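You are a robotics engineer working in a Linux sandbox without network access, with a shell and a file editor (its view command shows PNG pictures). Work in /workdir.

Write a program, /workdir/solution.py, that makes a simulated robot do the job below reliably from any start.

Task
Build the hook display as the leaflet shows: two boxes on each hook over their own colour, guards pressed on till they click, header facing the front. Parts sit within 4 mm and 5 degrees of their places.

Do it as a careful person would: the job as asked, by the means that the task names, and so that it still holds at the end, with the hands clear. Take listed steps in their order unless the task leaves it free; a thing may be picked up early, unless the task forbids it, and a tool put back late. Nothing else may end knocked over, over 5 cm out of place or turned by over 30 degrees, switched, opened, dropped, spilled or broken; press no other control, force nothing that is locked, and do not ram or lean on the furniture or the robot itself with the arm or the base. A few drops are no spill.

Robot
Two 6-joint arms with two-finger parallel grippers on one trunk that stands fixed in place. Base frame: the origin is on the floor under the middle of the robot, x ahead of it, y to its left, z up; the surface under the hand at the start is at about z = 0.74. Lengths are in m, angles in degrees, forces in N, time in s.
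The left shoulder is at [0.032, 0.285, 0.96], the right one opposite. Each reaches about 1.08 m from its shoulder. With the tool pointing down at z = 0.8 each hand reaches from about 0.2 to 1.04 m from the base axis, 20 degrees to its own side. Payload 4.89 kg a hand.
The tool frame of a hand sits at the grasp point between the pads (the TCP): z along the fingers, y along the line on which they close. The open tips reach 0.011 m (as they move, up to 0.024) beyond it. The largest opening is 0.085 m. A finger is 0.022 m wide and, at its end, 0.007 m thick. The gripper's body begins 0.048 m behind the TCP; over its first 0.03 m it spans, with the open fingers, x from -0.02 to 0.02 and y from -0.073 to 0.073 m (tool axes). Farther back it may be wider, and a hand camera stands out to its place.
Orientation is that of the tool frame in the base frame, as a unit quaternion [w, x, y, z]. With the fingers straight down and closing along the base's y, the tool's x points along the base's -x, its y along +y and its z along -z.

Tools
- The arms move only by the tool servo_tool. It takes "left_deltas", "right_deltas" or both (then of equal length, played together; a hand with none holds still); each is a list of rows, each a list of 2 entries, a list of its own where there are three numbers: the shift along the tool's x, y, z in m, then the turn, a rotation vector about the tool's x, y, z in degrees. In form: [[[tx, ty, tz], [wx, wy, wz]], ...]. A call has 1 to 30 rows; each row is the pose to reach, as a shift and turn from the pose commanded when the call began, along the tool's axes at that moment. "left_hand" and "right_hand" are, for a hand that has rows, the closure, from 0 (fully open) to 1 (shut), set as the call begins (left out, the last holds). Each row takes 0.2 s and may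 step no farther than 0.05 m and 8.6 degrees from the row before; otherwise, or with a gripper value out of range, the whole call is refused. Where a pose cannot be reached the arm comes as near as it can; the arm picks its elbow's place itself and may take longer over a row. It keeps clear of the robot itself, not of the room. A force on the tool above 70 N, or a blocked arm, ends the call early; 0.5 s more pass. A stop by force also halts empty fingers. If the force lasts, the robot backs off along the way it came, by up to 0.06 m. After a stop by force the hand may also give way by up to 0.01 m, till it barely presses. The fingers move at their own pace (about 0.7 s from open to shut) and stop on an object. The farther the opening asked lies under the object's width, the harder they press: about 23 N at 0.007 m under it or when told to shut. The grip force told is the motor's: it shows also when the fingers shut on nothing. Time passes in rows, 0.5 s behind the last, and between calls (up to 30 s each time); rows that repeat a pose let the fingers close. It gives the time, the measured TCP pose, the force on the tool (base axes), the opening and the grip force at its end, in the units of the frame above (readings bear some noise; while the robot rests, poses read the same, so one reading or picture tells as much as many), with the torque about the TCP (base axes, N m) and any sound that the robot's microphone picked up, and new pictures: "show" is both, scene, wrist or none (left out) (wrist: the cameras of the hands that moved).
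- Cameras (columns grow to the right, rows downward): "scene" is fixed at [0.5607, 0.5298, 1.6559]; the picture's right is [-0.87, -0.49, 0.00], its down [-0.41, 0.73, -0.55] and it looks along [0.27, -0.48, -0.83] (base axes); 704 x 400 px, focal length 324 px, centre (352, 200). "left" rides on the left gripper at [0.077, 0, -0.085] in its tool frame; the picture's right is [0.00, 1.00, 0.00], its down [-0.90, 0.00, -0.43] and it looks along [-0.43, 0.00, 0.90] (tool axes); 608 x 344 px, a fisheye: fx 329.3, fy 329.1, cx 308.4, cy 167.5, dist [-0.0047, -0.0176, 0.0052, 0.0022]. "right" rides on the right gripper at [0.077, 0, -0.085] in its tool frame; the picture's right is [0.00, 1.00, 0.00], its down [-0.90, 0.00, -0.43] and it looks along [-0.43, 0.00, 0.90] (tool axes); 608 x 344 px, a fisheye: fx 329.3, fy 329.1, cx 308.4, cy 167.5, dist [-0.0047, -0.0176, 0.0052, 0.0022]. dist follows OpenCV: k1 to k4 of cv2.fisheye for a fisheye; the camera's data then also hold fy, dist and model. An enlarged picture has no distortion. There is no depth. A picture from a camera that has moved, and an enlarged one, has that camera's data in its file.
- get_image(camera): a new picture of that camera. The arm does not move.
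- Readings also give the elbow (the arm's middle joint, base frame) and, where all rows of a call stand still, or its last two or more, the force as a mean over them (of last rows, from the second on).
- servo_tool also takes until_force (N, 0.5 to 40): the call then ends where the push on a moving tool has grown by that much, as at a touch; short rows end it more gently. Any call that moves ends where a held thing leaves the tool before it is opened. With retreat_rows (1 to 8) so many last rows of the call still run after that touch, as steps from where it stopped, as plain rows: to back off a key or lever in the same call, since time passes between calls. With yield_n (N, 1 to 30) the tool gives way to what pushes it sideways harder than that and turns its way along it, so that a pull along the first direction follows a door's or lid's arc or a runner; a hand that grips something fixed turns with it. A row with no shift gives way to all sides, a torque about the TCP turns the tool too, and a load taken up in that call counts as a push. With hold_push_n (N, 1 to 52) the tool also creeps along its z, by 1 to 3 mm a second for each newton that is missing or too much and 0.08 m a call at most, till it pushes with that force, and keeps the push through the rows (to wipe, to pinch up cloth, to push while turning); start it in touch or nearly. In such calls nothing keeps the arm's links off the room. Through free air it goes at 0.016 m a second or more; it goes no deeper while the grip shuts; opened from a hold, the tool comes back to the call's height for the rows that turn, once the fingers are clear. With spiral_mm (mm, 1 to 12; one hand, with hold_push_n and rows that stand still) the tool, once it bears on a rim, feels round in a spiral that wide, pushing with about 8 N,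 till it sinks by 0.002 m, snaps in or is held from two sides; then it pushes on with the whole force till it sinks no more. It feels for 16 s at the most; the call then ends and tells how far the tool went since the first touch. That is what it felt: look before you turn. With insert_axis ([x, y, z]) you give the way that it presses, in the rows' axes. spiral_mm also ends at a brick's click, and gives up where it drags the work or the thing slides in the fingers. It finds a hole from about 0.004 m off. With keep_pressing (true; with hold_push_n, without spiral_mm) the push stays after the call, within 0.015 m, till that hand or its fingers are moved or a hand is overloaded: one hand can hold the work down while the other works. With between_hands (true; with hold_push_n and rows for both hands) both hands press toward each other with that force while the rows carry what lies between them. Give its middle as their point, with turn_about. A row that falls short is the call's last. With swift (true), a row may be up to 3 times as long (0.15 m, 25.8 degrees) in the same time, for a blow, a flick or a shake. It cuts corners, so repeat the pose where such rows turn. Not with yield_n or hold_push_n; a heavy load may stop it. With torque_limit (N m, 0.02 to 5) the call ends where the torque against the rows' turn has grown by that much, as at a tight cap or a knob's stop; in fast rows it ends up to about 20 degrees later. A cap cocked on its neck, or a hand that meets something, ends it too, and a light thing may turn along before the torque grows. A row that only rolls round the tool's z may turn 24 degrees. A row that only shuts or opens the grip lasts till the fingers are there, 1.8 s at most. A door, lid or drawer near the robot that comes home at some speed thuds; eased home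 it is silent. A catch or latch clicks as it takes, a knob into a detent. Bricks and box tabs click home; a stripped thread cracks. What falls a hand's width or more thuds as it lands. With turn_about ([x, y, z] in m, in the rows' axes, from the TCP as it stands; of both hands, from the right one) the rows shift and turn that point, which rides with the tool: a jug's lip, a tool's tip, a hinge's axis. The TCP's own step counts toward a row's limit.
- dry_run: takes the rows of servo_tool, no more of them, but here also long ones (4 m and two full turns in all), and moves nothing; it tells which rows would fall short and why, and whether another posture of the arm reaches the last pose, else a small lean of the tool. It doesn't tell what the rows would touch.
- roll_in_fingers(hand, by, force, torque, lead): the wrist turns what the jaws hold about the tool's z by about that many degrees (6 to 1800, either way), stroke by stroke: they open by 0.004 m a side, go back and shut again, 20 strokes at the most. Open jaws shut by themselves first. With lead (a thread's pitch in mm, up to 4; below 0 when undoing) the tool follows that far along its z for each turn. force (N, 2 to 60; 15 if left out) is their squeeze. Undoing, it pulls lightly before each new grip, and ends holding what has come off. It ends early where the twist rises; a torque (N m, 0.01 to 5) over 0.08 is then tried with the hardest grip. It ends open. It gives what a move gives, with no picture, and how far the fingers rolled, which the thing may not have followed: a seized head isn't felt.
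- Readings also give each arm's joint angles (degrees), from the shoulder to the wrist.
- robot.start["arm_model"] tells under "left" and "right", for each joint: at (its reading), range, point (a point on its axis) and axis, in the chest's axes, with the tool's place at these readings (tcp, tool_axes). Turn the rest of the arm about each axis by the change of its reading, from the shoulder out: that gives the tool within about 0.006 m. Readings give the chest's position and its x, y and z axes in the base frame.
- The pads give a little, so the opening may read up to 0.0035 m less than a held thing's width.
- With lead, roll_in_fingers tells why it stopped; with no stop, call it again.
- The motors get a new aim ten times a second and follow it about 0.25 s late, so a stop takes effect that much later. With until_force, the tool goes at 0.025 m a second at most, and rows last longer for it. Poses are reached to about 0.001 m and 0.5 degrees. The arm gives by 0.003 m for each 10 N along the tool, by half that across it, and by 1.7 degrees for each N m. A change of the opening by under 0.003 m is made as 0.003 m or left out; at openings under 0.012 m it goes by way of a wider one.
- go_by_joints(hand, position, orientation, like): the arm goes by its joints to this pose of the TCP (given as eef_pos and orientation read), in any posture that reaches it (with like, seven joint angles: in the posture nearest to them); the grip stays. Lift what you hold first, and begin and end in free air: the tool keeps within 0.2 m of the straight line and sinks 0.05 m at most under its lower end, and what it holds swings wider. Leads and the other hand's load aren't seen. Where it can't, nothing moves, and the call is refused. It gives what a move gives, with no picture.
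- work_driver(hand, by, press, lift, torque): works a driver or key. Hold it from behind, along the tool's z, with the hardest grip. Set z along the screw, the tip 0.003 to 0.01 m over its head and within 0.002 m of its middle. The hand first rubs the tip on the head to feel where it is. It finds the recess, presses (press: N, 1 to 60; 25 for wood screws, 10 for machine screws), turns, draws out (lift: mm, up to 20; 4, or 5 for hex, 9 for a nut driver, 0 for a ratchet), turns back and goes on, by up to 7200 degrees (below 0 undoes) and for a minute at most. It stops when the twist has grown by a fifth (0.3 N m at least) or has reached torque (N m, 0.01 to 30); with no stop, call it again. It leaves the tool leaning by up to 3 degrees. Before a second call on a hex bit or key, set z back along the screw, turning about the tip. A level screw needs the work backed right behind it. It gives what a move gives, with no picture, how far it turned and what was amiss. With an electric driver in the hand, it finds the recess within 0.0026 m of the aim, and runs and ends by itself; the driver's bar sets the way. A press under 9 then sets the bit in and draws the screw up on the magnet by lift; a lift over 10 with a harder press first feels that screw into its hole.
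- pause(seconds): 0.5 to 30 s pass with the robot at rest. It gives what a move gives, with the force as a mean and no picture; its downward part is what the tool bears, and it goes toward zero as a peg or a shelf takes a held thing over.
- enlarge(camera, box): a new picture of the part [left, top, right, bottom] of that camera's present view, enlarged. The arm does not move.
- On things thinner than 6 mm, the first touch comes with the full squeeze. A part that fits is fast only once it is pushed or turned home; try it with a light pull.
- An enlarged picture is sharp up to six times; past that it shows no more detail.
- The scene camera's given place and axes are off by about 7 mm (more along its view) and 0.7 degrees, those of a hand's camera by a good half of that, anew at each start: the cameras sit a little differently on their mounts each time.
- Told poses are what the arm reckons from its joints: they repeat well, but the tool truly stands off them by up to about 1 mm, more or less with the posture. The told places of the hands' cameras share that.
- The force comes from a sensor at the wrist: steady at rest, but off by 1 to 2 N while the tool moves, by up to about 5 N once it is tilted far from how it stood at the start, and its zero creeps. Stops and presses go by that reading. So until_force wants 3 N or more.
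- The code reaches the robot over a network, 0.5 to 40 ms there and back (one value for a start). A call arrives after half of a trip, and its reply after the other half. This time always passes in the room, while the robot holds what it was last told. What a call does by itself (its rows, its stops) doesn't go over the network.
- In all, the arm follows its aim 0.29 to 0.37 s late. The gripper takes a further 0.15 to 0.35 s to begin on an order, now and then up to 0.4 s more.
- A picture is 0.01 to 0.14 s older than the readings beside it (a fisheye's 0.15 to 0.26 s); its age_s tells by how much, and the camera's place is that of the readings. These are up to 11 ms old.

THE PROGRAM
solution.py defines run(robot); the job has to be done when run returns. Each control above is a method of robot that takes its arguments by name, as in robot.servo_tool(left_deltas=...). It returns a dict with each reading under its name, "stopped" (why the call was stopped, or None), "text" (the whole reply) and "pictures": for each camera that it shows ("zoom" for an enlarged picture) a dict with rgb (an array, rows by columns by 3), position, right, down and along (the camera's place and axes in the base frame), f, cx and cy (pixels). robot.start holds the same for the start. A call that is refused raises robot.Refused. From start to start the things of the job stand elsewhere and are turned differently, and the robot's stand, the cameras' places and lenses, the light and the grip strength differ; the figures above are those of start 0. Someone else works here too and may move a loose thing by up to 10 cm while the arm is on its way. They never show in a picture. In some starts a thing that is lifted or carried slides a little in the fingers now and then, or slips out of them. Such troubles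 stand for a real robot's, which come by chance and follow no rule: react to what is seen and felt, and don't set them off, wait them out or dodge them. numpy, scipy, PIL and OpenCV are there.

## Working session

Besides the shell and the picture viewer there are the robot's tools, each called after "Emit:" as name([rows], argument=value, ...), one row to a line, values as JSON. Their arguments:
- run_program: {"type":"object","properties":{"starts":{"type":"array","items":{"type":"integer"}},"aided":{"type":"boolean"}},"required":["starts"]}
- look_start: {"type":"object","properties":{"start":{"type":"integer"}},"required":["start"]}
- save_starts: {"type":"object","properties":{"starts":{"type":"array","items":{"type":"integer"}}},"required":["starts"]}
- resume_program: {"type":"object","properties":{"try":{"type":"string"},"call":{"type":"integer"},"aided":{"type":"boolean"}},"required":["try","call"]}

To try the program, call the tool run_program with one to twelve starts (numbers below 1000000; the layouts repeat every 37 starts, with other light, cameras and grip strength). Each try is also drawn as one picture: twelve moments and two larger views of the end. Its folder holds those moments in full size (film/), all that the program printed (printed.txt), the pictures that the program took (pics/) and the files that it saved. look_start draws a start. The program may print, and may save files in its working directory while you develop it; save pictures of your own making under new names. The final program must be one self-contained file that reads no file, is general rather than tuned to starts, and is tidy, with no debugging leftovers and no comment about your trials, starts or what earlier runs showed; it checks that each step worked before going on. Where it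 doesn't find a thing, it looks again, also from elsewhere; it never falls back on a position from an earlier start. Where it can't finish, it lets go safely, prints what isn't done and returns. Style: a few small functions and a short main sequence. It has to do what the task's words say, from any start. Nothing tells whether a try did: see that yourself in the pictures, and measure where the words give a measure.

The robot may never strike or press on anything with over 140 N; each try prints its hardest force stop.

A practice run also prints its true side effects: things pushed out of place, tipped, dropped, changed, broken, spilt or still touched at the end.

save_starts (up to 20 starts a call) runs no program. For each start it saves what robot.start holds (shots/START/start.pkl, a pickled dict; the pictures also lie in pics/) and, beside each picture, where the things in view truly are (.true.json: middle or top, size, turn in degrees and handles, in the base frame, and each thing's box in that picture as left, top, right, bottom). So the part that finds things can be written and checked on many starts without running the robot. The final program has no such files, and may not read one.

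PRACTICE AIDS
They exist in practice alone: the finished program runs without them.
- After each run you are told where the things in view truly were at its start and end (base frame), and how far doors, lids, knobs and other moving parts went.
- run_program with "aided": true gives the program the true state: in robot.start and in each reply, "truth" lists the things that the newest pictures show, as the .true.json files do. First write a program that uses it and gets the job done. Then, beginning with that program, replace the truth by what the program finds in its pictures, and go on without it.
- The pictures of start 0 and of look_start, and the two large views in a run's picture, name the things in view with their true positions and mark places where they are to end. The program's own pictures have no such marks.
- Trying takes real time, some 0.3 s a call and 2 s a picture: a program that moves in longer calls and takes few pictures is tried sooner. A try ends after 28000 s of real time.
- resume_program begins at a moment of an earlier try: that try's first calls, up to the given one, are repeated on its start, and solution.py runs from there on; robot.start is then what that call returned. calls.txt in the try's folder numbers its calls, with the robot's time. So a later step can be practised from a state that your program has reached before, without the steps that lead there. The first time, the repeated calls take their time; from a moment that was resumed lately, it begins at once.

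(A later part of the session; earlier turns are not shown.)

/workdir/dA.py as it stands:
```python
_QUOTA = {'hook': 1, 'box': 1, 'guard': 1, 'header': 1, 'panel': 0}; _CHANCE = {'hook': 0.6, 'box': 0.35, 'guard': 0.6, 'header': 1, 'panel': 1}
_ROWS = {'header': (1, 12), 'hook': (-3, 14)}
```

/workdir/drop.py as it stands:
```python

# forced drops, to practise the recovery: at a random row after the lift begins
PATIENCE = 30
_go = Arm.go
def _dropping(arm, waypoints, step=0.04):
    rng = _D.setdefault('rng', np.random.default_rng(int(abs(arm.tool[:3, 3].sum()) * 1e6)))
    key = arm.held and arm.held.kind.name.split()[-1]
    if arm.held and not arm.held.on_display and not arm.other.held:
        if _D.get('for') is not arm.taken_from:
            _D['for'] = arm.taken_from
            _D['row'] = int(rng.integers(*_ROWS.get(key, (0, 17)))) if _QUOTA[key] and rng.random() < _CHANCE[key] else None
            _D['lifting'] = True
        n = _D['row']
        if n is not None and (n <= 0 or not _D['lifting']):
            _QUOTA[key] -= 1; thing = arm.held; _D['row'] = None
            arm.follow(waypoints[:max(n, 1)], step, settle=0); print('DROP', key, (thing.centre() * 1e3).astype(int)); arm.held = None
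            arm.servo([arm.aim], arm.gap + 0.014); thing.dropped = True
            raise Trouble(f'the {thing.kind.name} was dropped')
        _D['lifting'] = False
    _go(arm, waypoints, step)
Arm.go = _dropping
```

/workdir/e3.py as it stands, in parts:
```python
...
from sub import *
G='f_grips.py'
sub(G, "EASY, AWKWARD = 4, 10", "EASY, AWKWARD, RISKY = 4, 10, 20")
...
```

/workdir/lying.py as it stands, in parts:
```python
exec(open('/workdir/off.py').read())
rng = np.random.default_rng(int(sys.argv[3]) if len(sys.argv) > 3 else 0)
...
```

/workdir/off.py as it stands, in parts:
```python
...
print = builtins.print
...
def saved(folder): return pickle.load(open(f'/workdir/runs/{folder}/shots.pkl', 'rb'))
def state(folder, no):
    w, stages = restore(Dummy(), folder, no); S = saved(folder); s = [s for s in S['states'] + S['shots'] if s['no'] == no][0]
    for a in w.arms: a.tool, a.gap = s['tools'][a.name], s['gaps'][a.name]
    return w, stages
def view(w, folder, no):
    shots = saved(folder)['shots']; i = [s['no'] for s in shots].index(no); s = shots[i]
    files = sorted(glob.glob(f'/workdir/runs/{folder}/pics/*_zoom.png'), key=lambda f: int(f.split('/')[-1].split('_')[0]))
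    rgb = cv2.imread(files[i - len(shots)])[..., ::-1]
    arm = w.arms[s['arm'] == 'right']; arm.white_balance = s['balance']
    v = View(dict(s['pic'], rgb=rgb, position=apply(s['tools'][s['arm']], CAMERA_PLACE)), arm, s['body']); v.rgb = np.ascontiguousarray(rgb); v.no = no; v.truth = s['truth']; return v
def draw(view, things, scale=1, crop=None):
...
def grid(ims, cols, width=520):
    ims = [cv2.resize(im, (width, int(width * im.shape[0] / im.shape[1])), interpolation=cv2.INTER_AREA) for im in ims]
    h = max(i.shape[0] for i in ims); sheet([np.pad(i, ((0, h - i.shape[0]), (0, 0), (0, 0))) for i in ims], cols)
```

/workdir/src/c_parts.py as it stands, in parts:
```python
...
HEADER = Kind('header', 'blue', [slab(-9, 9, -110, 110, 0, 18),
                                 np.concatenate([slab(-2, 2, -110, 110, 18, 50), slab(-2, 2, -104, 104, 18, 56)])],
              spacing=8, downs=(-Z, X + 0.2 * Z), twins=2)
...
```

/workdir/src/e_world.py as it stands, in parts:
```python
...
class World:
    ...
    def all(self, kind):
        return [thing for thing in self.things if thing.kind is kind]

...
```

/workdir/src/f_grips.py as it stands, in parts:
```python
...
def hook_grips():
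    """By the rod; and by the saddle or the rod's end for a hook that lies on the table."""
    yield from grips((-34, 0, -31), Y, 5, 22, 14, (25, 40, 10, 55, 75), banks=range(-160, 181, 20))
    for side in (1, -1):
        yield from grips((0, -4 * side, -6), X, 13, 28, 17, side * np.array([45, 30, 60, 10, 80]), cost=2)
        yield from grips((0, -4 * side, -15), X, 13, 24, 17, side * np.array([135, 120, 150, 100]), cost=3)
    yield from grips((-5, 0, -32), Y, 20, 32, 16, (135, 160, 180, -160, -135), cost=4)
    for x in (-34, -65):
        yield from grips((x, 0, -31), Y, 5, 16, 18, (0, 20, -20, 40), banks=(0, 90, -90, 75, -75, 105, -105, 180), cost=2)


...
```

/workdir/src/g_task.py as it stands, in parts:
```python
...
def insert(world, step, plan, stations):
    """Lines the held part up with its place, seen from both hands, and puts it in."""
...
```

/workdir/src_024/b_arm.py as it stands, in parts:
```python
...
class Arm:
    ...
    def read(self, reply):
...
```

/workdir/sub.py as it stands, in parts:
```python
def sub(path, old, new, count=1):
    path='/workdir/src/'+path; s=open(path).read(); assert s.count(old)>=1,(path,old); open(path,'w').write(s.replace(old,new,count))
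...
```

```bash
cd /workdir; pkill -f lying.py; python3 - <<'E'
import sys; sys.path.insert(0,'/workdir')
from sub import *
sub('f_grips.py', "banks=(0, 90, -90, 75, -75, 105, -105, 180), cost=2)", "banks=(0, 75, -75, 90, -90, 105, -105, 135, -135, 180), cost=2)")
E
(ONLY=5 timeout 400 python3 lying.py hook 60 2 v > v/k.txt 2>&1 &) ; ONLY=5 timeout 400 python3 lying.py hook 30 1 v; sleep 60; cat v/k.txt;  ./mk.sh "dA.py drop.py"
```

```text
45 hook over yellow posture 5 at [   6 -297    7] yaw -38 ['stage 7 to 4', 'direct 2'] 3 s
45 hook over yellow posture 5 at [ -10 -169    0] yaw 136 ['stage 5 to 5', 'stage 6 to 5', 'stage 5 to 5', 'stage 7 to 5', 'stage 9 to 4', 'LOOP'] 102 s
46 hook over yellow posture 5 at [-28 -43  15] yaw 73 ['stage 5 to 5', 'stage 6 to 5', 'stage 6 to 4', 'direct 2'] 56 s
44 hook over yellow posture 5 at [ -9 -60  16] yaw -144 ['stage 13 to 4', 'direct 1'] 3 s
46 hook over teal posture 5 at [  13 -288    0] yaw 22 ['drag right [-123  -41] lean 0', 'stage 6 to 4', 'direct 2'] 5 s
47 hook over teal posture 5 at [ -7 -99  16] yaw -162 ['stage 13 to 4', 'direct 2'] 3 s
hook {'stage direct': 3, 'stage stage stage stage stage LOOP': 1, 'stage stage stage direct': 1, 'drag stage direct': 1}
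47 hook over red posture 5 at [ -28 -172    0] yaw 105 ['stage 5 to 5', 'stage 6 to 5', 'stage 6 to 5', 'stage 5 to 5', 'stage 8 to 4', 'LOOP'] 70 s
48 hook over red posture 5 at [  -8 -343    7] yaw -173 ['stage 11 to 4', 'direct 2'] 3 s
46 hook over teal posture 5 at [  24 -165    0] yaw 106 ['stage 7 to 5', 'stage 5 to 5', 'stage 5 to 5', 'stage 6 to 5', 'stage 14 to 4', 'LOOP'] 92 s
47 hook over yellow posture 5 at [ -16 -115   16] yaw -13 ['stage 6 to 4', 'direct 2'] 3 s
38 hook over yellow posture 5 at [-23 -46  16] yaw -36 ['stage 7 to 4', 'direct 2'] 3 s
38 hook over red posture 5 at [ 130 -355   26] yaw 148 ['stage 6 to 5', 'stage 9 to 5', 'stage 6 to 4', 'direct 2'] 43 s
hook {'stage stage stage stage stage LOOP': 2, 'stage direct': 3, 'stage stage stage direct': 1}
1928 solution.py
```

Emit:
run_program(starts=[74,75,76,77,78,79,80], aided=true)

```text
start 74: the program ran to its end; ended at 2351 s after 1427 calls; force stops 0; side effects: none; picture: runs/025_start74/film.png
truly, at the start (base frame, m): peg panel middle [0.981, -0.313, 0.835], turned -74.0 degrees; header sign middle [0.943, -0.042, 0.768], turned 101.0 degrees; display hook middle [0.772, -0.291, 0.779], turned -76.0 degrees; lens wipes box middle [0.739, 0.234, 0.787], turned -117.0 degrees; lens wipes box middle [0.835, 0.348, 0.787], turned -113.0 degrees; display hook middle [0.784, -0.339, 0.779], turned -76.0 degrees; shoe wipes box middle [0.693, 0.377, 0.787], turned -45.0 degrees; shoe wipes box middle [0.866, 0.162, 0.787], turned -113.0 degrees; display hook middle [0.796, -0.388, 0.779], turned -76.0 degrees; stain wipes box middle [0.662, 0.063, 0.787], turned -107.0 degrees; stain wipes box middle [0.796, 0.231, 0.787], turned -73.0 degrees; tip guard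 middle [0.639, -0.223, 0.75], turned -139.0 degrees; tip guard middle [0.786, -0.225, 0.75], turned -112.0 degrees; tip guard middle [0.642, -0.31, 0.75], turned -122.0 degrees; hook rest middle [0.811, -0.333, 0.768], turned -76.0 degrees; display foot middle [0.795, -0.05, 0.763], turned -90.0 degrees
truly, at the end (base frame, m): peg panel middle [0.834, -0.05, 0.845], turned -90.0 degrees; header sign middle [0.833, -0.05, 0.949], turned -90.0 degrees; display hook middle [0.795, -0.126, 0.895], turned -90.0 degrees; lens wipes box middle [0.806, 0.027, 0.847], turned -90.0 degrees; lens wipes box middle [0.784, 0.027, 0.847], turned -90.0 degrees; display hook middle [0.795, 0.027, 0.895], turned -90.0 degrees; shoe wipes box middle [0.78, -0.049, 0.847], turned -90.0 degrees; shoe wipes box middle [0.809, -0.049, 0.847], turned -90.0 degrees; display hook middle [0.795, -0.049, 0.895], turned -90.0 degrees; stain wipes box middle [0.808, -0.126, 0.847], turned -90.0 degrees; stain wipes box middle [0.784, -0.126, 0.847], turned -90.0 degrees; tip guard middle [0.751, 0.027, 0.883], turned -89.0 degrees; tip guard middle [0.751, -0.126, 0.883], turned -91.0 degrees; tip guard middle [0.751, -0.049, 0.883], turned -90.0 degrees; hook rest middle [0.738, -0.463, 0.768], turned 25.0 degrees
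TRUE panel 1.1; hook 2.1; box -1 2 1 1 -3 1 3.2; guard 2.4; header 2.0
66 DROP hook [ 769 -236  843] | 67 !hook was dropped. | 154 set down hook | 164 Setback: a hook rest is not where it was. | 275 DROP box [799 330 819] | 276 !teal box was dropped. | 371 DROP guard [ 715 -175  789] | 372 !guard was dropped. | 488 set down header | 489 DROP header [933 -38 855] | 490 !header was dropped. | 520 amiss front red box [-2.8 -2.8  1.8] 3.1 | 520 amiss rear yellow box [-3. ... ['1424 Not done: front red box'] | real 4025 s

start 75: the program ran to its end; ended at 2836 s after 1102 calls; force stops 0; side effects: none; picture: runs/025_start75/film.png
truly, at the start (base frame, m): peg panel middle [1.012, -0.428, 0.835], turned -103.0 degrees; header sign middle [1.042, 0.027, 0.768], turned -66.0 degrees; display hook middle [0.878, -0.357, 0.779], turned -90.0 degrees; lens wipes box middle [0.726, 0.152, 0.787], turned -90.0 degrees; lens wipes box middle [0.797, 0.193, 0.787], turned -78.0 degrees; display hook middle [0.878, -0.407, 0.779], turned -90.0 degrees; shoe wipes box middle [0.875, 0.315, 0.787], turned -94.0 degrees; shoe wipes box middle [0.904, 0.082, 0.787], turned -118.0 degrees; display hook middle [0.878, -0.457, 0.779], turned -90.0 degrees; stain wipes box middle [0.74, 0.079, 0.787], turned -101.0 degrees; stain wipes box middle [0.945, 0.191, 0.787], turned -119.0 degrees; tip guard middle [0.685, -0.274, 0.75], turned -61.0 degrees; tip guard middle [0.731, -0.288, 0.75], turned 106.0 degrees; tip guard middle [0.784, -0.332, 0.75], turned -80.0 degrees; hook rest middle [0.906, -0.407, 0.768], turned -90.0 degrees; display foot middle [0.845, -0.1, 0.763], turned -90.0 degrees
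truly, at the end (base frame, m): peg panel middle [0.884, -0.1, 0.845], turned -90.0 degrees; header sign middle [0.883, -0.1, 0.949], turned -90.0 degrees; display hook middle [0.845, -0.175, 0.895], turned -90.0 degrees; lens wipes box middle [0.835, -0.024, 0.847], turned -90.0 degrees; lens wipes box middle [0.857, -0.024, 0.847], turned -90.0 degrees; display hook middle [0.845, -0.024, 0.895], turned -90.0 degrees; shoe wipes box middle [0.833, -0.1, 0.847], turned -90.0 degrees; shoe wipes box middle [0.856, -0.1, 0.847], turned -90.0 degrees; display hook middle [0.845, -0.1, 0.895], turned -90.0 degrees; stain wipes box middle [0.833, -0.175, 0.847], turned 90.0 degrees; stain wipes box middle [0.855, -0.175, 0.847], turned -90.0 degrees; tip guard middle [0.801, -0.024, 0.883], turned -91.0 degrees; tip guard middle [0.801, -0.1, 0.883], turned 90.0 degrees; tip guard middle [0.801, -0.175, 0.883], turned -91.0 degrees; night pad pack middle [0.65, 0.812, 1.117], turned 1.0 degrees
TRUE panel 1.1; hook 2.1; box -0 -1 -2 2 -0 -0 2.7; guard 2.4; header 2.0
66 DROP hook [ 840 -249  979] | 67 !hook was dropped. | 143 set down hook | 158 set down hook | 176 set down hook | 303 DROP box [760 -95 836] | 304 !red box was dropped. | 383 DROP guard [ 731 -288  770] | 384 !guard was dropped. | 413 amiss rear yellow box [-3.4  0.3  0.8] 0.9 | 493 DROP header [937 -65 938] | 494 !header was dropped. | 522 amiss front teal box [-5.5  0.2  0.7] 0.6 | 522 amiss r ... ['1099 The display is built.'] | real 4352 s

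start 76: the program ran to its end; ended at 2480 s after 1079 calls; force stops 0; side effects: none; picture: runs/025_start76/film.png
truly, at the start (base frame, m): peg panel middle [1.02, -0.343, 0.835], turned -82.0 degrees; header sign middle [0.963, 0.113, 0.768], turned 87.0 degrees; display hook middle [0.883, -0.275, 0.779], turned -112.0 degrees; lens wipes box middle [0.656, 0.148, 0.787], turned -100.0 degrees; lens wipes box middle [0.885, 0.252, 0.787], turned -116.0 degrees; display hook middle [0.865, -0.321, 0.779], turned -112.0 degrees; shoe wipes box middle [0.702, 0.268, 0.787], turned -14.0 degrees; shoe wipes box middle [0.886, 0.106, 0.787], turned 36.0 degrees; display hook middle [0.846, -0.368, 0.779], turned -112.0 degrees; stain wipes box middle [0.646, -0.026, 0.787], turned -86.0 degrees; stain wipes box middle [0.721, 0.134, 0.787], turned -97.0 degrees; tip guard middle [0.651, -0.233, 0.75], turned -83.0 degrees; tip guard middle [0.8, -0.424, 0.75], turned 116.0 degrees; tip guard middle [0.716, -0.368, 0.75], turned -66.0 degrees; display foot middle [0.795, -0.1, 0.763], turned -90.0 degrees
truly, at the end (base frame, m): peg panel middle [0.834, -0.1, 0.845], turned -90.0 degrees; header sign middle [1.029, 0.108, 0.749], turned 84.0 degrees; display hook middle [0.795, -0.175, 0.895], turned -90.0 degrees; lens wipes box middle [0.808, -0.023, 0.847], turned -90.0 degrees; lens wipes box middle [0.782, -0.023, 0.847], turned -90.0 degrees; display hook middle [0.795, -0.023, 0.895], turned -90.0 degrees; shoe wipes box middle [0.784, -0.1, 0.847], turned -90.0 degrees; shoe wipes box middle [0.806, -0.099, 0.847], turned 90.0 degrees; display hook middle [0.795, -0.099, 0.895], turned -90.0 degrees; stain wipes box middle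 [0.808, -0.176, 0.848], turned -91.0 degrees; stain wipes box middle [0.785, -0.176, 0.847], turned -91.0 degrees; tip guard middle [0.751, -0.023, 0.883], turned -91.0 degrees; tip guard middle [0.751, -0.175, 0.883], turned -92.0 degrees; tip guard middle [0.751, -0.099, 0.883], turned -92.0 degrees
TRUE panel 1.1; hook 2.1; box 1 -1 1 -1 1 2 2.0; guard 2.4; header 347.7
66 DROP hook [ 863 -321  847] | 67 !hook was dropped. | 202 DROP box [ 685 -101  828] | 203 !red box was dropped. | 271 amiss front teal box [ 3.3 -0.1 -1.8] 1.4 | 393 DROP guard [ 740 -265  840] | 394 !guard was dropped. | 424 amiss rear yellow box [-3.5  0.1  0.1] 1.5 | 443 drag guard right [-11 -58   0] | 464 drag guard right [-13 -60   0] | 486 drag guard right [-15 -60   0] | 506 drag guard r ... ['1076 Not done: header'] | real 3600 s

start 77: the program ran to its end; ended at 2081 s after 900 calls; force stops 0; side effects: none; picture: runs/025_start77/film.png
truly, at the start (base frame, m): peg panel middle [1.006, -0.336, 0.835], turned -64.0 degrees; header sign middle [0.948, 0.099, 0.768], turned -97.0 degrees; display hook middle [0.776, -0.278, 0.779], turned -66.0 degrees; lens wipes box middle [0.66, 0.263, 0.787], turned -111.0 degrees; lens wipes box middle [0.811, 0.332, 0.787], turned -101.0 degrees; display hook middle [0.796, -0.324, 0.779], turned -66.0 degrees; shoe wipes box middle [0.659, 0.353, 0.787], turned 162.0 degrees; shoe wipes box middle [0.778, 0.177, 0.787], turned -109.0 degrees; display hook middle [0.816, -0.369, 0.779], turned -66.0 degrees; stain wipes box middle [0.852, 0.145, 0.787], turned -98.0 degrees; stain wipes box middle [0.703, 0.174, 0.787], turned 34.0 degrees; tip guard middle [0.676, -0.175, 0.75], turned -69.0 degrees; tip guard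 middle [0.635, -0.208, 0.75], turned -64.0 degrees; tip guard middle [0.675, -0.336, 0.75], turned -144.0 degrees; hook rest middle [0.822, -0.312, 0.768], turned -66.0 degrees; display foot middle [0.795, -0.05, 0.763], turned -90.0 degrees
truly, at the end (base frame, m): peg panel middle [0.834, -0.05, 0.845], turned -90.0 degrees; header sign middle [0.833, -0.05, 0.949], turned -90.0 degrees; display hook middle [0.795, 0.027, 0.895], turned -90.0 degrees; lens wipes box middle [0.807, 0.027, 0.847], turned -90.0 degrees; lens wipes box middle [0.784, 0.027, 0.847], turned -90.0 degrees; display hook middle [0.795, -0.126, 0.895], turned -90.0 degrees; shoe wipes box middle [0.806, -0.049, 0.847], turned 90.0 degrees; shoe wipes box middle [0.784, -0.049, 0.847], turned -90.0 degrees; display hook middle [0.795, -0.049, 0.895], turned -90.0 degrees; stain wipes box middle [0.781, -0.126, 0.847], turned -90.0 degrees; stain wipes box middle [0.809, -0.126, 0.847], turned 90.0 degrees; tip guard middle [0.751, -0.049, 0.883], turned 90.0 degrees; tip guard middle [0.751, 0.027, 0.883], turned -91.0 degrees; tip guard middle [0.751, -0.126, 0.883], turned -89.0 degrees
TRUE panel 1.1; hook 2.1; box -0 -1 2 1 1 -2 2.0; guard 2.4; header 2.0
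85 DROP hook [ 773 -299  834] | 86 !hook was dropped. | 144 set down hook | 179 DROP box [657  67 879] | 180 !teal box was dropped. | 341 DROP guard [699 -90 816] | 342 !guard was dropped. | 460 DROP header [935  64 830] | 461 !header was dropped. | 489 handover | 497 !fingers shut at 20.1 mm instead of 18 mm. | 526 handover | 534 !fingers shut at 20.1 mm instead of 18 mm. | 561 handover | 580 !fi ... ['897 The display is built.'] | real 3465 s

start 78: the program ran to its end; ended at 1365 s after 595 calls; force stops 0; side effects: none; picture: runs/025_start78/film.png
truly, at the start (base frame, m): peg panel middle [1.052, -0.441, 0.835], turned -93.0 degrees; header sign middle [1.059, 0.107, 0.768], turned -101.0 degrees; display hook middle [0.923, -0.28, 0.779], turned -89.0 degrees; lens wipes box middle [0.839, 0.209, 0.787], turned 11.0 degrees; lens wipes box middle [0.943, 0.293, 0.787], turned -64.0 degrees; display hook middle [0.923, -0.33, 0.779], turned -89.0 degrees; shoe wipes box middle [0.833, 0.292, 0.787], turned -91.0 degrees; shoe wipes box middle [0.96, 0.12, 0.787], turned -104.0 degrees; display hook middle [0.924, -0.38, 0.779], turned -89.0 degrees; stain wipes box middle [0.814, 0.081, 0.787], turned -88.0 degrees; stain wipes box middle [0.931, 0.198, 0.787], turned -100.0 degrees; tip guard middle [0.751, -0.219, 0.75], turned -87.0 degrees; tip guard middle [0.819, -0.34, 0.75], turned -110.0 degrees; tip guard middle [0.742, -0.413, 0.75], turned 69.0 degrees
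truly, at the end (base frame, m): peg panel middle [0.935, -0.1, 0.845], turned -90.0 degrees; header sign middle [0.933, -0.1, 0.949], turned -90.0 degrees; display hook middle [0.895, -0.023, 0.895], turned -90.0 degrees; lens wipes box middle [0.907, -0.023, 0.847], turned -90.0 degrees; lens wipes box middle [0.885, -0.023, 0.847], turned -90.0 degrees; display hook middle [0.895, -0.176, 0.895], turned -90.0 degrees; shoe wipes box middle [0.906, -0.099, 0.847], turned -90.0 degrees; shoe wipes box middle [0.881, -0.099, 0.847], turned -90.0 degrees; display hook middle [0.895, -0.099, 0.895], turned -90.0 degrees; stain wipes box middle [0.906, -0.176, 0.847], turned -90.0 degrees; stain wipes box middle [0.881, -0.176, 0.847], turned -90.0 degrees; tip guard middle [0.851, -0.023, 0.883], turned 86.0 degrees; tip guard middle [0.852, -0.1, 0.883], turned -90.0 degrees; tip guard middle [0.852, -0.176, 0.883], turned 90.0 degrees
TRUE panel 0.5; hook 2.1; box -0 -1 -1 2 -2 -2 2.2; guard 2.4; header 2.0
85 DROP hook [ 897 -304  942] | 86 !hook was dropped. | 136 Setback: a header is not where it was. | 164 Setback: a header is not where it was. | 198 set down hook | 273 DROP box [814  81 836] | 274 !red box was dropped. | 342 amiss front teal box [ 3.2 -0.3 -1.8] 1.5 | 412 DROP guard [ 784 -141  810] | 413 !guard was dropped. | 528 set down header | 529 DROP header [962 183 788] | 530 !header was ... ['592 The display is built.'] | real 2245 s

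start 79: the program ran to its end; ended at 1200 s after 571 calls; force stops 0; side effects: none; picture: runs/025_start79/film.png
truly, at the start (base frame, m): peg panel middle [0.994, -0.21, 0.835], turned -101.0 degrees; header sign middle [0.922, 0.211, 0.768], turned -58.0 degrees; display hook middle [0.8, -0.244, 0.779], turned -90.0 degrees; lens wipes box middle [0.691, 0.261, 0.787], turned -87.0 degrees; lens wipes box middle [0.777, 0.339, 0.787], turned -155.0 degrees; display hook middle [0.8, -0.294, 0.779], turned -90.0 degrees; shoe wipes box middle [0.746, 0.217, 0.787], turned -56.0 degrees; shoe wipes box middle [0.775, 0.123, 0.787], turned -91.0 degrees; display hook middle [0.8, -0.344, 0.779], turned -90.0 degrees; stain wipes box middle [0.707, 0.143, 0.787], turned 177.0 degrees; stain wipes box middle [0.822, 0.259, 0.787], turned -70.0 degrees; tip guard middle [0.683, -0.222, 0.75], turned 144.0 degrees; tip guard middle [0.721, -0.27, 0.75], turned -96.0 degrees; tip guard middle [0.784, -0.431, 0.75], turned -86.0 degrees; display foot middle [0.795, -0.05, 0.763], turned -90.0 degrees; hook rest middle [0.828, -0.294, 0.768], turned -90.0 degrees
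truly, at the end (base frame, m): peg panel middle [0.834, -0.05, 0.845], turned -90.0 degrees; header sign middle [0.833, -0.05, 0.949], turned -90.0 degrees; display hook middle [0.795, 0.025, 0.895], turned -90.0 degrees; lens wipes box middle [0.808, 0.025, 0.847], turned -90.0 degrees; lens wipes box middle [0.784, 0.025, 0.847], turned 90.0 degrees; display hook middle [0.795, -0.05, 0.895], turned -90.0 degrees; shoe wipes box middle [0.781, -0.05, 0.847], turned -90.0 degrees; shoe wipes box middle [0.807, -0.05, 0.847], turned -89.0 degrees; display hook middle [0.795, -0.125, 0.895], turned -90.0 degrees; stain wipes box middle [0.808, -0.125, 0.848], turned 90.0 degrees; stain wipes box middle [0.784, -0.125, 0.847], turned -90.0 degrees; tip guard middle [0.751, -0.05, 0.883], turned -91.0 degrees; tip guard middle [0.751, 0.025, 0.883], turned -90.0 degrees; tip guard middle [0.751, -0.125, 0.883], turned -91.0 degrees
TRUE panel 1.1; hook 2.1; box 1 -0 1 1 -2 1 2.0; guard 2.4; header 2.0
66 DROP hook [ 797 -244  872] | 67 !hook was dropped. | 183 DROP box [774 122 837] | 184 !yellow box was dropped. | 315 DROP guard [720  -8 866] | 316 !guard was dropped. | 434 DROP header [921 210 787] | 435 !header was dropped. | 463 amiss rear yellow box [-3.9  0.6 -0.3] 2.1 | 515 amiss front red box [-4.7  0.4  0.2] 0.2 | 515 amiss front teal box [-3.6  0.6  0.5] 0.7 | 568 The display is built ... ['568 The display is built.'] | real 1833 s

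start 80: the program ran to its end; ended at 4392 s after 1783 calls; force stops 0; side effects: none; picture: runs/025_start80/film.png
truly, at the start (base frame, m): peg panel middle [1.022, -0.222, 0.835], turned -66.0 degrees; header sign middle [1.002, 0.206, 0.768], turned 74.0 degrees; display hook middle [0.853, -0.237, 0.779], turned -111.0 degrees; lens wipes box middle [0.703, 0.256, 0.787], turned -95.0 degrees; lens wipes box middle [0.985, 0.406, 0.787], turned -49.0 degrees; display hook middle [0.835, -0.283, 0.779], turned -111.0 degrees; shoe wipes box middle [0.757, 0.3, 0.787], turned -80.0 degrees; shoe wipes box middle [0.863, 0.185, 0.787], turned -69.0 degrees; display hook middle [0.817, -0.33, 0.779], turned -111.0 degrees; stain wipes box middle [0.694, 0.133, 0.787], turned -114.0 degrees; stain wipes box middle [0.837, 0.267, 0.787], turned -111.0 degrees; tip guard middle [0.698, -0.169, 0.75], turned -66.0 degrees; tip guard middle [0.777, -0.183, 0.75], turned -69.0 degrees; tip guard middle [0.741, -0.328, 0.75], turned -103.0 degrees
truly, at the end (base frame, m): peg panel middle [0.884, 0.0, 0.845], turned -90.0 degrees; header sign middle [1.003, 0.206, 0.768], turned 74.0 degrees; display hook middle [0.845, 0.076, 0.895], turned -90.0 degrees; lens wipes box middle [0.856, 0.076, 0.847], turned -90.0 degrees; lens wipes box middle [0.832, 0.076, 0.847], turned -90.0 degrees; display hook middle [0.845, 0.0, 0.895], turned -90.0 degrees; shoe wipes box middle [0.86, 0.0, 0.847], turned -90.0 degrees; shoe wipes box middle [0.831, 0.0, 0.847], turned -90.0 degrees; display hook middle [0.845, -0.075, 0.895], turned -90.0 degrees; stain wipes box middle [0.857, -0.075, 0.847], turned -90.0 degrees; stain wipes box middle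 [0.831, -0.075, 0.847], turned -90.0 degrees; tip guard middle [0.794, 0.047, 0.764], turned -22.0 degrees; tip guard middle [0.801, 0.076, 0.883], turned -91.0 degrees; tip guard middle [0.741, -0.328, 0.75], turned -103.0 degrees
TRUE panel 1.1; hook 2.1; box -1 3 -0 -1 -2 -2 2.5; guard 152.0; header 298.5
66 DROP hook [808  37 919] | 67 !hook was dropped. | 222 DROP box [906 264 882] | 223 !teal box was dropped. | 259 !red box slipped. | 347 !fingers shut at 39.5 mm instead of 44 mm. | 383 !fingers shut at 40.3 mm instead of 44 mm. | 427 !teal box does not show in the fingers. | 427 set down teal box | 468 !fingers shut at 40.0 mm instead of 44 mm. | 505 !fingers shut at 40.3 mm instead of 44 mm. | ... ['1780 Not done: guard over yellow, guard over red, header'] | real 6722 s
```

```bash
cd /workdir; cat > lg.sh <<'E'
#!/bin/bash
# lg.sh folder : the printed lines, compact
grep '>>>' runs/$1/log.txt | grep -v "was dropped" | awk -v a=${2:-0} -v b=${3:-99999} '$1>=a && $1<=b' | sed -E 's/^ *([0-9]+) +[0-9]+s >>> /\1 /; s/Setback: (the )?/!/; s/ +/ /g; s/ instead of / not /; s/has been found that can be gripped/-/; s/; lining it up again//' | cut -c1-75 | tr '\n' '|' | cut -c1-${4:-2500}; echo
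E
chmod +x lg.sh; for k in 74 75 76 77 78 80; do echo == $k; ./lg.sh 025_start$k; done
```

```text
== 74
66 DROP hook [ 769 -236 843]|154 set down hook|164 !a hook rest is not where it was.|275 DROP box [799 330 819]|371 DROP guard [ 715 -175 789]|488 set down header|489 DROP header [933 -38 855]|520 amiss front red box [-2.8 -2.8 1.8] 3.1|520 amiss rear yellow box [-3.5 0.8 -0.3] 2.2|557 amiss front red box [ 1.2 -3.2 1.5] 3.1|575 amiss front red box [ 0.7 -3.3 1.5] 3.1|593 amiss front red box [-0.4 -3.3 1.7] 3.2|611 amiss front red box [ 0. -3.2 1.6] 3.1|637 set down header|675 amiss front red box [ 0.8 -3.2 1.4] 3.0|694 amiss front red box [ 0.8 -3.6 1.5] 3.1|712 amiss front red box [ 1.6 -2.9 1.4] 1.8|741 amiss rear red box [-0.7 -3.5 1.1] 3.4|760 amiss rear red box [-0.5 -3.7 1.2] 4.2|778 amiss rear red box [-0.9 -4.2 1.4] 3.2|796 amiss rear red box [-0.4 -3.7 1.1] 3.4|814 amiss rear red box [ 0.6 -4. 1.4] 3.2|832 amiss rear red box [-0.2 -3.7 1. ] 2.8|850 amiss rear red box [-0.2 -4.1 1.5] 3.2|868 amiss rear red box [-1.1 -3.5 1.1] 2.8|897 amiss front red box [-16.4 -4.2 1.7] 3.0|897 amiss rear red box [ 1.2 -3.3 0.6] 2.3|916 amiss rear red box [-0.6 -3.9 1.5] 3.0|934 amiss rear red box [ 0.7 -4. 1.4] 3.1|952 amiss rear red box [ 1.6 -4. 0.9] 3.0|970 amiss rear red box [-0. -4.1 1.3] 3.0|1006 amiss front red box [ 0.8 -4.2 0.4] 3.0|1024 amiss front red box [ 0.5 -4.3 1.1] 3.1|1042 amiss front red box [-0.8 -4.3 1.3] 3.1|1060 amiss front red box [ 0.5 -4.2 1.4] 3.1|1078 amiss front red box [ 0. -4.2 1.6] 3.1|1096 amiss front red box [-0.2 -4.1 1.6] 3.2|1114 amiss front red box [ 1. -4.2 1.6] 3.1|1132 amiss front red box [-0.3 -4.2 1.7] 3.2|1150 amiss front red box [ 1.1 -4.1 1.6] 3.1|1168 amiss front red box [ 0.5 -4.1 1.1] 3.1|1186 amiss front red box [-0.1 -4.1 0.9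] 3.1|1204 amiss front red box [ 0.2 -4.1 1. ] 3.0|1222 amiss front red box [-0.3 -4.1 1.1] 3.2|1240 amiss front red box [-0.9 -4. 1.2] 3.1|1258 amiss front red box [ 0.5 -4. 1.1] 3.1|1276 amiss front red box [ 0.7 -4. 1.1] 3.1|1294 amiss front red box [ 0.1 -4.1 1.6] 3.2|1312 amiss front red box [-0.1 -4.1 1.5] 3.1|1330 amiss front red box [-0.6 -4. 1.4] 3.1|1348 amiss front red box [ 0.6 -3.8 1.4] 3.1|1366 amiss front red box [-0. -3.8 1.5] 3.2|1384 amiss front red box [-0.1 -3.9 1.3] 3.1|1402 amiss front red box [-0. -3.8 1.4] 3.1|1420 amiss front red box [-0.1 -3.8 1.2] 3.1|1424 Not done: front red box|

== 75
66 DROP hook [ 840 -249 979]|143 set down hook|158 set down hook|176 set down hook|303 DROP box [760 -95 836]|383 DROP guard [ 731 -288 770]|413 amiss rear yellow box [-3.4 0.3 0.8] 0.9|493 DROP header [937 -65 938]|522 amiss front teal box [-5.5 0.2 0.7] 0.6|522 amiss rear teal box [-5. 0.1 0.5] 0.9|559 drag header left [-18 259 0]|582 drag header left [-18 257 0]|603 drag header left [-21 258 0]|625 drag header left [-21 257 0]|646 drag header left [-22 260 0]|668 drag header left [-22 259 0]|689 drag header left [-24 261 0]|711 drag header left [-26 261 0]|732 drag header left [-27 263 0]|754 drag header left [-29 265 0]|775 drag header left [-31 295 0]|798 drag header left [-33 296 0]|820 drag header left [-35 328 0]|843 drag header left [-37 329 0]|865 drag header left [-38 270 0]|887 drag header left [-40 361 0]|909 drag header left [-42 362 0]|932 drag header left [-43 273 0]|953 drag header left [-45 275 0]|975 drag header left [-46 277 0]|996 drag header left [-48 278 0]|1018 handover|1065 amiss front yellow box [-4.2 0.1 0.5] 0.4|1099 The display is built.|

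== 76
66 DROP hook [ 863 -321 847]|202 DROP box [ 685 -101 828]|271 amiss front teal box [ 3.3 -0.1 -1.8] 1.4|393 DROP guard [ 740 -265 840]|424 amiss rear yellow box [-3.5 0.1 0.1] 1.5|443 drag guard right [-11 -58 0]|464 drag guard right [-13 -60 0]|486 drag guard right [-15 -60 0]|506 drag guard right [-19 -62 0]|528 drag guard right [-19 -62 0]|548 drag guard right [-19 -62 0]|570 drag guard right [-19 -62 0]|590 drag guard right [-20 -62 0]|612 drag guard right [-19 -62 0]|632 drag guard right [-19 -61 0]|654 drag guard right [-20 -62 0]|674 drag guard right [-22 -63 0]|696 drag guard right [-22 -63 0]|716 drag guard right [-22 -63 0]|738 drag guard right [-23 -65 0]|758 drag guard right [-25 -67 0]|780 drag guard right [-27 -68 0]|834 set down header|835 DROP header [965 113 817]|866 amiss front yellow box [-4.8 -0.1 0.9] 0.1|866 amiss rear red box [-3.4 0.5 0.3] 0.5|904 handover|912 !fingers shut at 20.9 mm not 18 mm.|940 amiss front red box [-4.7 0.7 0.4] 0.5|959 drag header left [-222 120 0]|986 !header is not where it was.|1014 !header is not where it was.|1044 !header is not where it was.|1072 !header is not where it was.|1076 Not done: header|

== 77
85 DROP hook [ 773 -299 834]|144 set down hook|179 DROP box [657 67 879]|341 DROP guard [699 -90 816]|460 DROP header [935 64 830]|489 handover|497 !fingers shut at 20.1 mm not 18 mm.|526 handover|534 !fingers shut at 20.1 mm not 18 mm.|561 handover|580 !fingers shut at 18.6 mm not 4 mm.|582 set down header|617 handover|625 !fingers shut at 20.1 mm not 18 mm.|652 handover|671 !fingers shut at 13.7 mm not 4 mm.|673 set down header|708 handover|727 !fingers shut at 13.7 mm not 4 mm.|729 set down header|762 handover|781 !fingers shut at 13.3 mm not 4 mm.|783 set down header|784 Could not set the header down there: the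 left arm has no free way.|784 set down header|818 handover|863 amiss rear red box [-3.3 0.5 -0.7] 1.5|897 The display is built.|

== 78
85 DROP hook [ 897 -304 942]|136 !a header is not where it was.|164 !a header is not where it was.|198 set down hook|273 DROP box [814 81 836]|342 amiss front teal box [ 3.2 -0.3 -1.8] 1.5|412 DROP guard [ 784 -141 810]|528 set down header|529 DROP header [962 183 788]|592 The display is built.|

== 80
66 DROP hook [808 37 919]|222 DROP box [906 264 882]|259 !red box slipped out of the fingers.|347 !fingers shut at 39.5 mm not 44 mm.|383 !fingers shut at 40.3 mm not 44 mm.|427 !teal box does not show in the fingers.|427 set down teal box|468 !fingers shut at 40.0 mm not 44 mm.|505 !fingers shut at 40.3 mm not 44 mm.|552 amiss front teal box gone|552 !teal box is not in its place.|580 drag teal box left [-128 59 0]|600 drag teal box left [-125 60 0]|630 set down teal box|690 DROP guard [768 -24 864]|719 amiss rear yellow box [-3.6 0.3 0.2] 2.9|738 drag guard left [ 2 159 0]|764 drag guard left [ 3 160 0]|786 drag guard left [ 3 160 0]|810 drag guard left [ 3 160 0]|832 drag guard left [ 3 160 0]|856 drag guard left [ 3 160 0]|878 drag guard left [ 3 160 0]|902 drag guard left [ 4 160 0]|924 drag guard left [ 4 161 0]|948 drag guard left [ 4 160 0]|970 drag guard left [ 4 161 0]|994 drag guard left [ 4 160 0]|1016 drag guard left [ 4 160 0]|1040 drag guard left [ 4 160 0]|1062 drag guard left [ 4 160 0]|1086 drag guard left [ 4 161 0]|1108 drag guard left [ 4 160 0]|1132 drag guard left [ 4 160 0]|1154 drag guard left [ 4 160 0]|1178 drag guard left [ 4 161 0]|1200 drag guard left [ 4 160 0]|1224 drag guard left [ 4 160 0]|1246 drag guard left [ 4 160 0]|1270 drag guard left [ 4 160 0]|1292 drag guard left [ 4 160 0]|1316 drag guard left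 [ 4 160 0]|1338 drag guard left [ 4 160 0]|1362 drag guard left [ 4 160 0]|1384 drag guard left [ 4 160 0]|1408 drag guard left [ 4 160 0]|1430 drag guard left [ 4 160 0]|1454 drag guard left [ 4 160 0]|1476 drag guard left [ 4 160 0]|1500 drag guard left [ 4 160 0]|1522 drag guard left [ 4 160 0]|1546 drag guard left [ 4 160 0]|1568 drag guard left [ 4 160 0]|1592 drag guard left [ 4 160 0]|1614 drag guard left [ 4 160 0]|1638 drag guard left [ 4 160 0]|1660 drag guard left [ 4 160 0]|1684 drag guard left [ 4 160 0]|1706 drag guard left [ 4 160 0]|1730 drag guard left [ 4 160 0]|1752 drag guard left [ 4 160 0]|1780 Not done: guard over yellow, guard over red, header|
```

```bash
cd /workdir; awk '$1>=559 && $1<=582' runs/025_start75/log.txt | cut -c1-150; awk '$1>=443 && $1<=464' runs/025_start76/log.txt | cut -c1-150;  awk '$1>=738 && $1<=764' runs/025_start80/log.txt | cut -c1-150; echo; grep -E "CHECK hook|PICK hook|refit hook" runs/025_start74/log.txt | cut -c1-140 | head -24
```

```text
559 1261s    refit panel [558, 559] q 0.94 ok [-0.  0. -0.] [ 0.   0.  -0.1] E [-0.1  0.2  1.2] tilt 1
559 1261s    refit teal box [558, 559] q 0.84 ok [ 0.  -0.3 -2.6] [ 0.  -1.3  0.5] E [ 0.3  0.4 -1.1] tilt 2
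559 1261s CHECK front teal box [ 2.3 -0.  -1. ] 1.4 deg done
559 1261s >>> drag header left [-18 259   0]
563 1275s    stopped: row 6 (left hand): the force on the tool changed by as much as was asked; the comman
582 1330s    find header [([993, -48, 747], 'E [-1.1  1.5  0. ] tilt 100', [-1.0, -0.0, -0.2])]
582 1330s print evidence 0.140
582 1330s >>> drag header left [-18 257   0]
443 950s    refit panel [442, 443] q 0.91 ok [-0.3 -0.1 -0. ] [ 0.  -0.  -0.1] E [ 0.1 -0.1  1. ] tilt 1
443 950s    refit yellow box [442, 443] q 0.82 ok [ 0.7 -0.1 -0.8] [ 0.3 -1.1 -0.1] E [0.7 0.3 1.1] tilt 2
443 950s CHECK rear yellow box [2.2 0.3 1. ] 0.9 deg done
443 950s >>> drag guard right [-11 -58   0]
448 964s    stopped: row 10 (right hand): the force on the tool changed by as much as was asked; the comm
464 1000s    find guard [([788, -251, 748], 'E [-0.8  0.4  0.9] tilt 90', [-1.0, 0.0, 0.0])]
464 1000s >>> drag guard right [-13 -60   0]
738 1658s    refit panel [737, 738] q 0.82 ok [ 0.6 -0.3  0. ] [-0.   0.1  0. ] E [-0.2  0.1  1.5] tilt 1
738 1658s    refit yellow box [737, 738] q 0.66 ok [-0.1 -0.1 -0.5] [-0.3  0.6 -1.3] E [-0.4 -0.5  1.2] tilt 2
738 1658s CHECK rear yellow box [ 2.2 -0.1  1.3] 1.5 deg done
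738 1658s >>> drag guard left [  2 159   0]
744 1679s    stopped: row 10 (left hand): the force on the tool changed by as much as was asked; the comma
764 1724s    find guard [([795, 46, 764], 'E [ 0.  -0.5  0.9] tilt 90', [-1.0, -0.0, 0.0])]
764 1724s >>> drag guard left [  3 160   0]

 55 149s PICK hook right grip 8 cost 1.2 [ 771.9 -291.3  780. ]
 58 154s    refit hook [58] q 0.86 ok [-0.5 -0.3 -0.2] [-0.2  0.2  0.2] E [-0.6 -0.6  0.8] tilt 91
106 298s PICK hook right grip 8 cost 1.7 [ 784.3 -340.2  780.5]
109 313s    refit hook [109] q 0.79 ok [-1.2 -0.8 -0.2] [0.1 0.2 0.1] E [-0.9 -1.1  1.2] tilt 91
120 336s    refit hook [119, 120] q 0.85 ok [ 1.5 -1.  -0.6] [-0.7 -0.2 -0.3] E [ 0.5 -0.9 -0.2] tilt 91
126 345s    refit hook [125, 126] q 0.91 ok [-0.7  0.4 -0.1] [-0.2 -1.2  0.3] E [ 0.2 -0.8 -0. ] tilt 91
126 345s CHECK hook over teal [ 0.3  0.6 -1. ] 1.1 deg done
126 345s PICK hook right grip 8 cost 1.7 [ 796.  -388.8  780.4]
129 351s    refit hook [129] q 0.86 ok [-1.5 -1.1 -0.2] [-0.   0.1 -0.1] E [-1.4 -1.   1.2] tilt 91
139 366s    refit hook [138, 139] q 0.88 ok [ 1.5 -1.3 -1.5] [-0.2 -0.6 -0.5] E [-0.3 -1.9  0.4] tilt 91
145 375s    refit hook [144, 145] q 0.87 ok [-0.5  0.7  0.1] [-0.5 -1.1 -0.1] E [ 0.2 -0.4 -0.3] tilt 91
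145 375s CHECK hook over yellow [ 0.5  0.8 -1.3] 1.4 deg done
145 375s PICK hook right grip 228 cost 6.5 [ 777.  -250.   749.6]
148 387s    refit hook [148] q 0.76 ok [ 1.3 -1.3 -0.3] [-0.   0.4 -0. ] E [ 1.3 -0.3 -0.7] tilt 97
156 404s    refit hook [156] q 0.86 ok [-1.1 -0.4 -2.3] [-3.3  4.1 -2. ] E [-1.9 -1.5 -3.8] tilt 95
160 411s PICK hook left grip 198 cost 8.4 [ 689.  -433.5  750.9]
164 424s    refit hook [164] q 0.75 ok [ 0.6  5.4 -0.2] [0.1 0.  0.3] E [-2.4  4.8  2.7] tilt 102
180 457s    refit hook rest [168, 170, 172, 176, 178, 180] q 0.03 FAILED [0. 0. 0.] [0. 0. 0.] E [ 73.7 128.6  -0. ] tilt 0
190 488s    refit hook [183, 185, 188, 190] q 0.89 ok [ 0.  -0.   0.6] [-0.3  0.8 -0.1] E [ 0.1 -0.1  0.2] tilt 91
190 488s CHECK hook over yellow [ 0.6  0.7 -0.6] 1.0 deg done
190 488s    refit hook [183, 185, 188, 190] q 0.87 ok [ 0.3 -0.   0.1] [ 0.7  0.2 -0.2] E [-0.1 -0.3 -0.2] tilt 91
190 488s CHECK hook over teal [ 0.5  0.5 -0.9] 0.9 deg done
190 488s PICK hook left grip 198 cost 8.4 [ 692.5 -432.2  750.7]
193 499s    refit hook [193] q 0.75 ok [-0.9  0.9 -0.2] [-0.   0.2  0.9] E [-0.4  1.7  2.4] tilt 102
```

```bash
cd /workdir; awk '$1>=193 && $1<=212' runs/025_start74/log.txt | grep -v "refit panel"| cut -c1-140; grep -E "CHECK .* red" runs/025_start74/log.txt | head -8 | cut -c1-100; ls runs/025_start75/film | head -20; sed -n '560,567p' runs/025_start75/calls.txt; grep -n "^ *5[67][0-9]" runs/025_start75/printed.txt | head
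```

```text
193 499s    refit hook [193] q 0.75 ok [-0.9  0.9 -0.2] [-0.   0.2  0.9] E [-0.4  1.7  2.4] tilt 102
199 509s    gap 12.9 force [-0.5  2.1 -0.2]
204 521s    refit hook [203, 204] q 0.83 ok [ 0.6 -1.3 -0.4] [11.2  0.2 -0.3] E [ 0.4 -1.6  0.9] tilt 91
206 526s    stopped: row 4 (left hand): the force on the tool changed by as much as was asked; the comman
206 526s      at [-0.2  0.1 10.9] [-1.2  3.2  2.8] [ 835.  -127.4  926.2]
206 526s    open left [ 835.  -127.4  926.2] [-1.2  3.2  2.8]
210 530s    refit hook [209, 210] q 0.85 ok [ -0.4  -0.1 -11.1] [ 0.9 -1.6 -0.1] E [-0.1 -1.7  0.1] tilt 92
210 530s CHECK hook over red [ 0.9  0.8 -1.9] 3.6 deg done
210 530s PICK teal box left grip 0 cost 2.0 [738.9 233.5 787. ]
210 530s CHECK hook over red [ 0.9  0.8 -1.9] 3.6 deg done
266 631s CHECK rear red box [ 0.8 -3.1  0.7] 3.1 deg done
305 722s CHECK rear red box [ 0.4 -3.   1.1] 3.1 deg done
360 817s CHECK front red box [ 0.3 -2.9  1.2] 3.1 deg done
400 915s CHECK front red box [-0.3 -2.8  1.5] 3.0 deg done
400 915s CHECK rear red box [-0.6 -2.8  1.2] 3.3 deg done
478 1073s CHECK guard over red [ 1.3 -1.3  0.3] 0.3 deg done
520 1170s CHECK guard over red [ 2.4 -1.1  0.8] 0.7 deg done
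00_0s.png
01_77s.png
02_144s.png
03_232s.png
04_434s.png
05_670s.png
06_1080s.png
07_1343s.png
08_1657s.png
09_2049s.png
10_2527s.png
11_2836s.png
560 1270.2 s servo_tool
561 1271.1 s servo_tool
562 1273.2 s servo_tool
563 1275.0 s servo_tool
564 1281.7 s servo_tool
565 1287.1 s servo_tool
566 1288.8 s servo_tool
567 1293.5 s servo_tool
```

```bash
cd /workdir; awk '$1>=489 && $1<=497 || $1>=561 && $1<=582 || $1>=652 && $1<=673 || $1>=818 && $1<=846' runs/025_start77/log.txt | grep -v "refit.*\[[0-9]*, [0-9]*, \|CHECK\|panel" | cut -c1-150; cat > t.py <<'E'
exec(open('/workdir/off.py').read())
F='025_start77'; nos=[s['no'] for s in saved(F)['shots']]
sel=[n for n in nos if 566<n<582 or 660<n<673]; print(sel)
ims=[]
for n in sel:
    w,st=state(F,n); ims.append(draw(view(w,F,n),w.all(HEADER)))
grid(ims,3,430)
E
python3 t.py
```

```text
489 1119s    near header None
489 1119s    find header [([973, 64, 747], 'E [-0.6 -1.4  0. ] tilt 100', [-1.0, -0.0, -0.2])]
489 1119s print evidence 0.164
489 1119s    lacking []
489 1119s >>> handover
489 1119s PICK header left grip 571 cost 9.1 [973.4  64.6 747. ]
492 1139s    refit header [492] q 0.84 ok [-0.5 -0.8 -0.3] [-0.1  0.  -0.1] E [-1.1 -2.2 -0.2] tilt 100
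497 1148s >>> Setback: the fingers shut at 20.1 mm instead of 18 mm.
497 1148s RECOVER
497 1148s    open left None [ 0.8 -0.1  2.1]
561 1297s    lacking []
561 1297s >>> handover
561 1297s PICK header left grip 573 cost 8.9 [982.   63.1 746.5]
564 1314s    refit header [564] q 0.77 ok [ 1.3 -0.1 -0.2] [ 0.  -0.   0.1] E [ 0.3 -2.  -0.6] tilt 100
570 1324s    gap 19.8 force [ 0.1 -0.6  0. ]
571 1327s PICK header right grip 55 cost 5.6 [816.4 205.4 879.2]
575 1334s    refit header [574, 575] q 0.41 FAILED [0. 0. 0.] [ 0. -0. -0.] E [-2.7 -0.8  5.2] tilt 60
575 1334s    refit header [574, 575] q 0.61 ok [  8.8 -10.6  -4.7] [ 0.1 -7.   0.3] E [  6.1 -11.3   0.5] tilt 60
580 1343s >>> Setback: the fingers shut at 18.6 mm instead of 4 mm.
580 1343s RECOVER
580 1343s    open right None [-3.5 -3.1  2.6]
582 1346s >>> set down header
652 1514s    lacking []
652 1514s >>> handover
652 1514s PICK header left grip 515 cost 9.3 [993.6  65.1 746.8]
655 1531s    refit header [655] q 0.84 ok [-0.5 -0.6 -0.2] [-0.  -0.2 -0.1] E [-0.9 -1.5 -0.4] tilt 100
661 1542s    gap 19.4 force [0.2 0.1 0.3]
662 1548s PICK header right grip 396 cost 5.0 [810.4 192.7 879.3]
666 1554s    refit header [665, 666] q 0.59 ok [ 4.2 -2.  -7.6] [ 0.8 -1.  -1.6] E [ 3.7 -2.5 -1.6] tilt 58
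671 1562s >>> Setback: the fingers shut at 13.7 mm instead of 4 mm.
671 1562s RECOVER
671 1562s    open right None [-3.5 -2.   2.6]
673 1567s >>> set down header
818 1912s    lacking []
818 1912s >>> handover
818 1912s PICK header left grip 568 cost 6.2 [806.9 275.2 746.4]
821 1927s    refit header [821] q 0.80 ok [-0.8 -0.4 -0. ] [ 0.  -0.1  0.2] E [-1.  -1.2 -0.6] tilt 100
827 1937s    gap 17.9 force [-0.2 -0.5 -1. ]
828 1940s PICK header right grip 7 cost 2.7 [811.4 191.4 878.3]
833 1950s    refit header [832, 833] q 0.84 ok [-0.4 -0.2 -0.3] [0.2 0.4 0.2] E [-1.1 -0.8  0. ] tilt 46
838 1958s    open left [796.4 205.4 858.7] [-1.   2.1 -0.1]
841 1963s    gap 4.2 force [-3.4  0.4 -4.5]
846 1973s    refit header [845, 846] q 0.85 ok [ 0.   0.1 -0.4] [-0.3 -0.1  0.1] E [ 0.2 -1.  -0.4] tilt 1
[574, 575, 665, 666]
```

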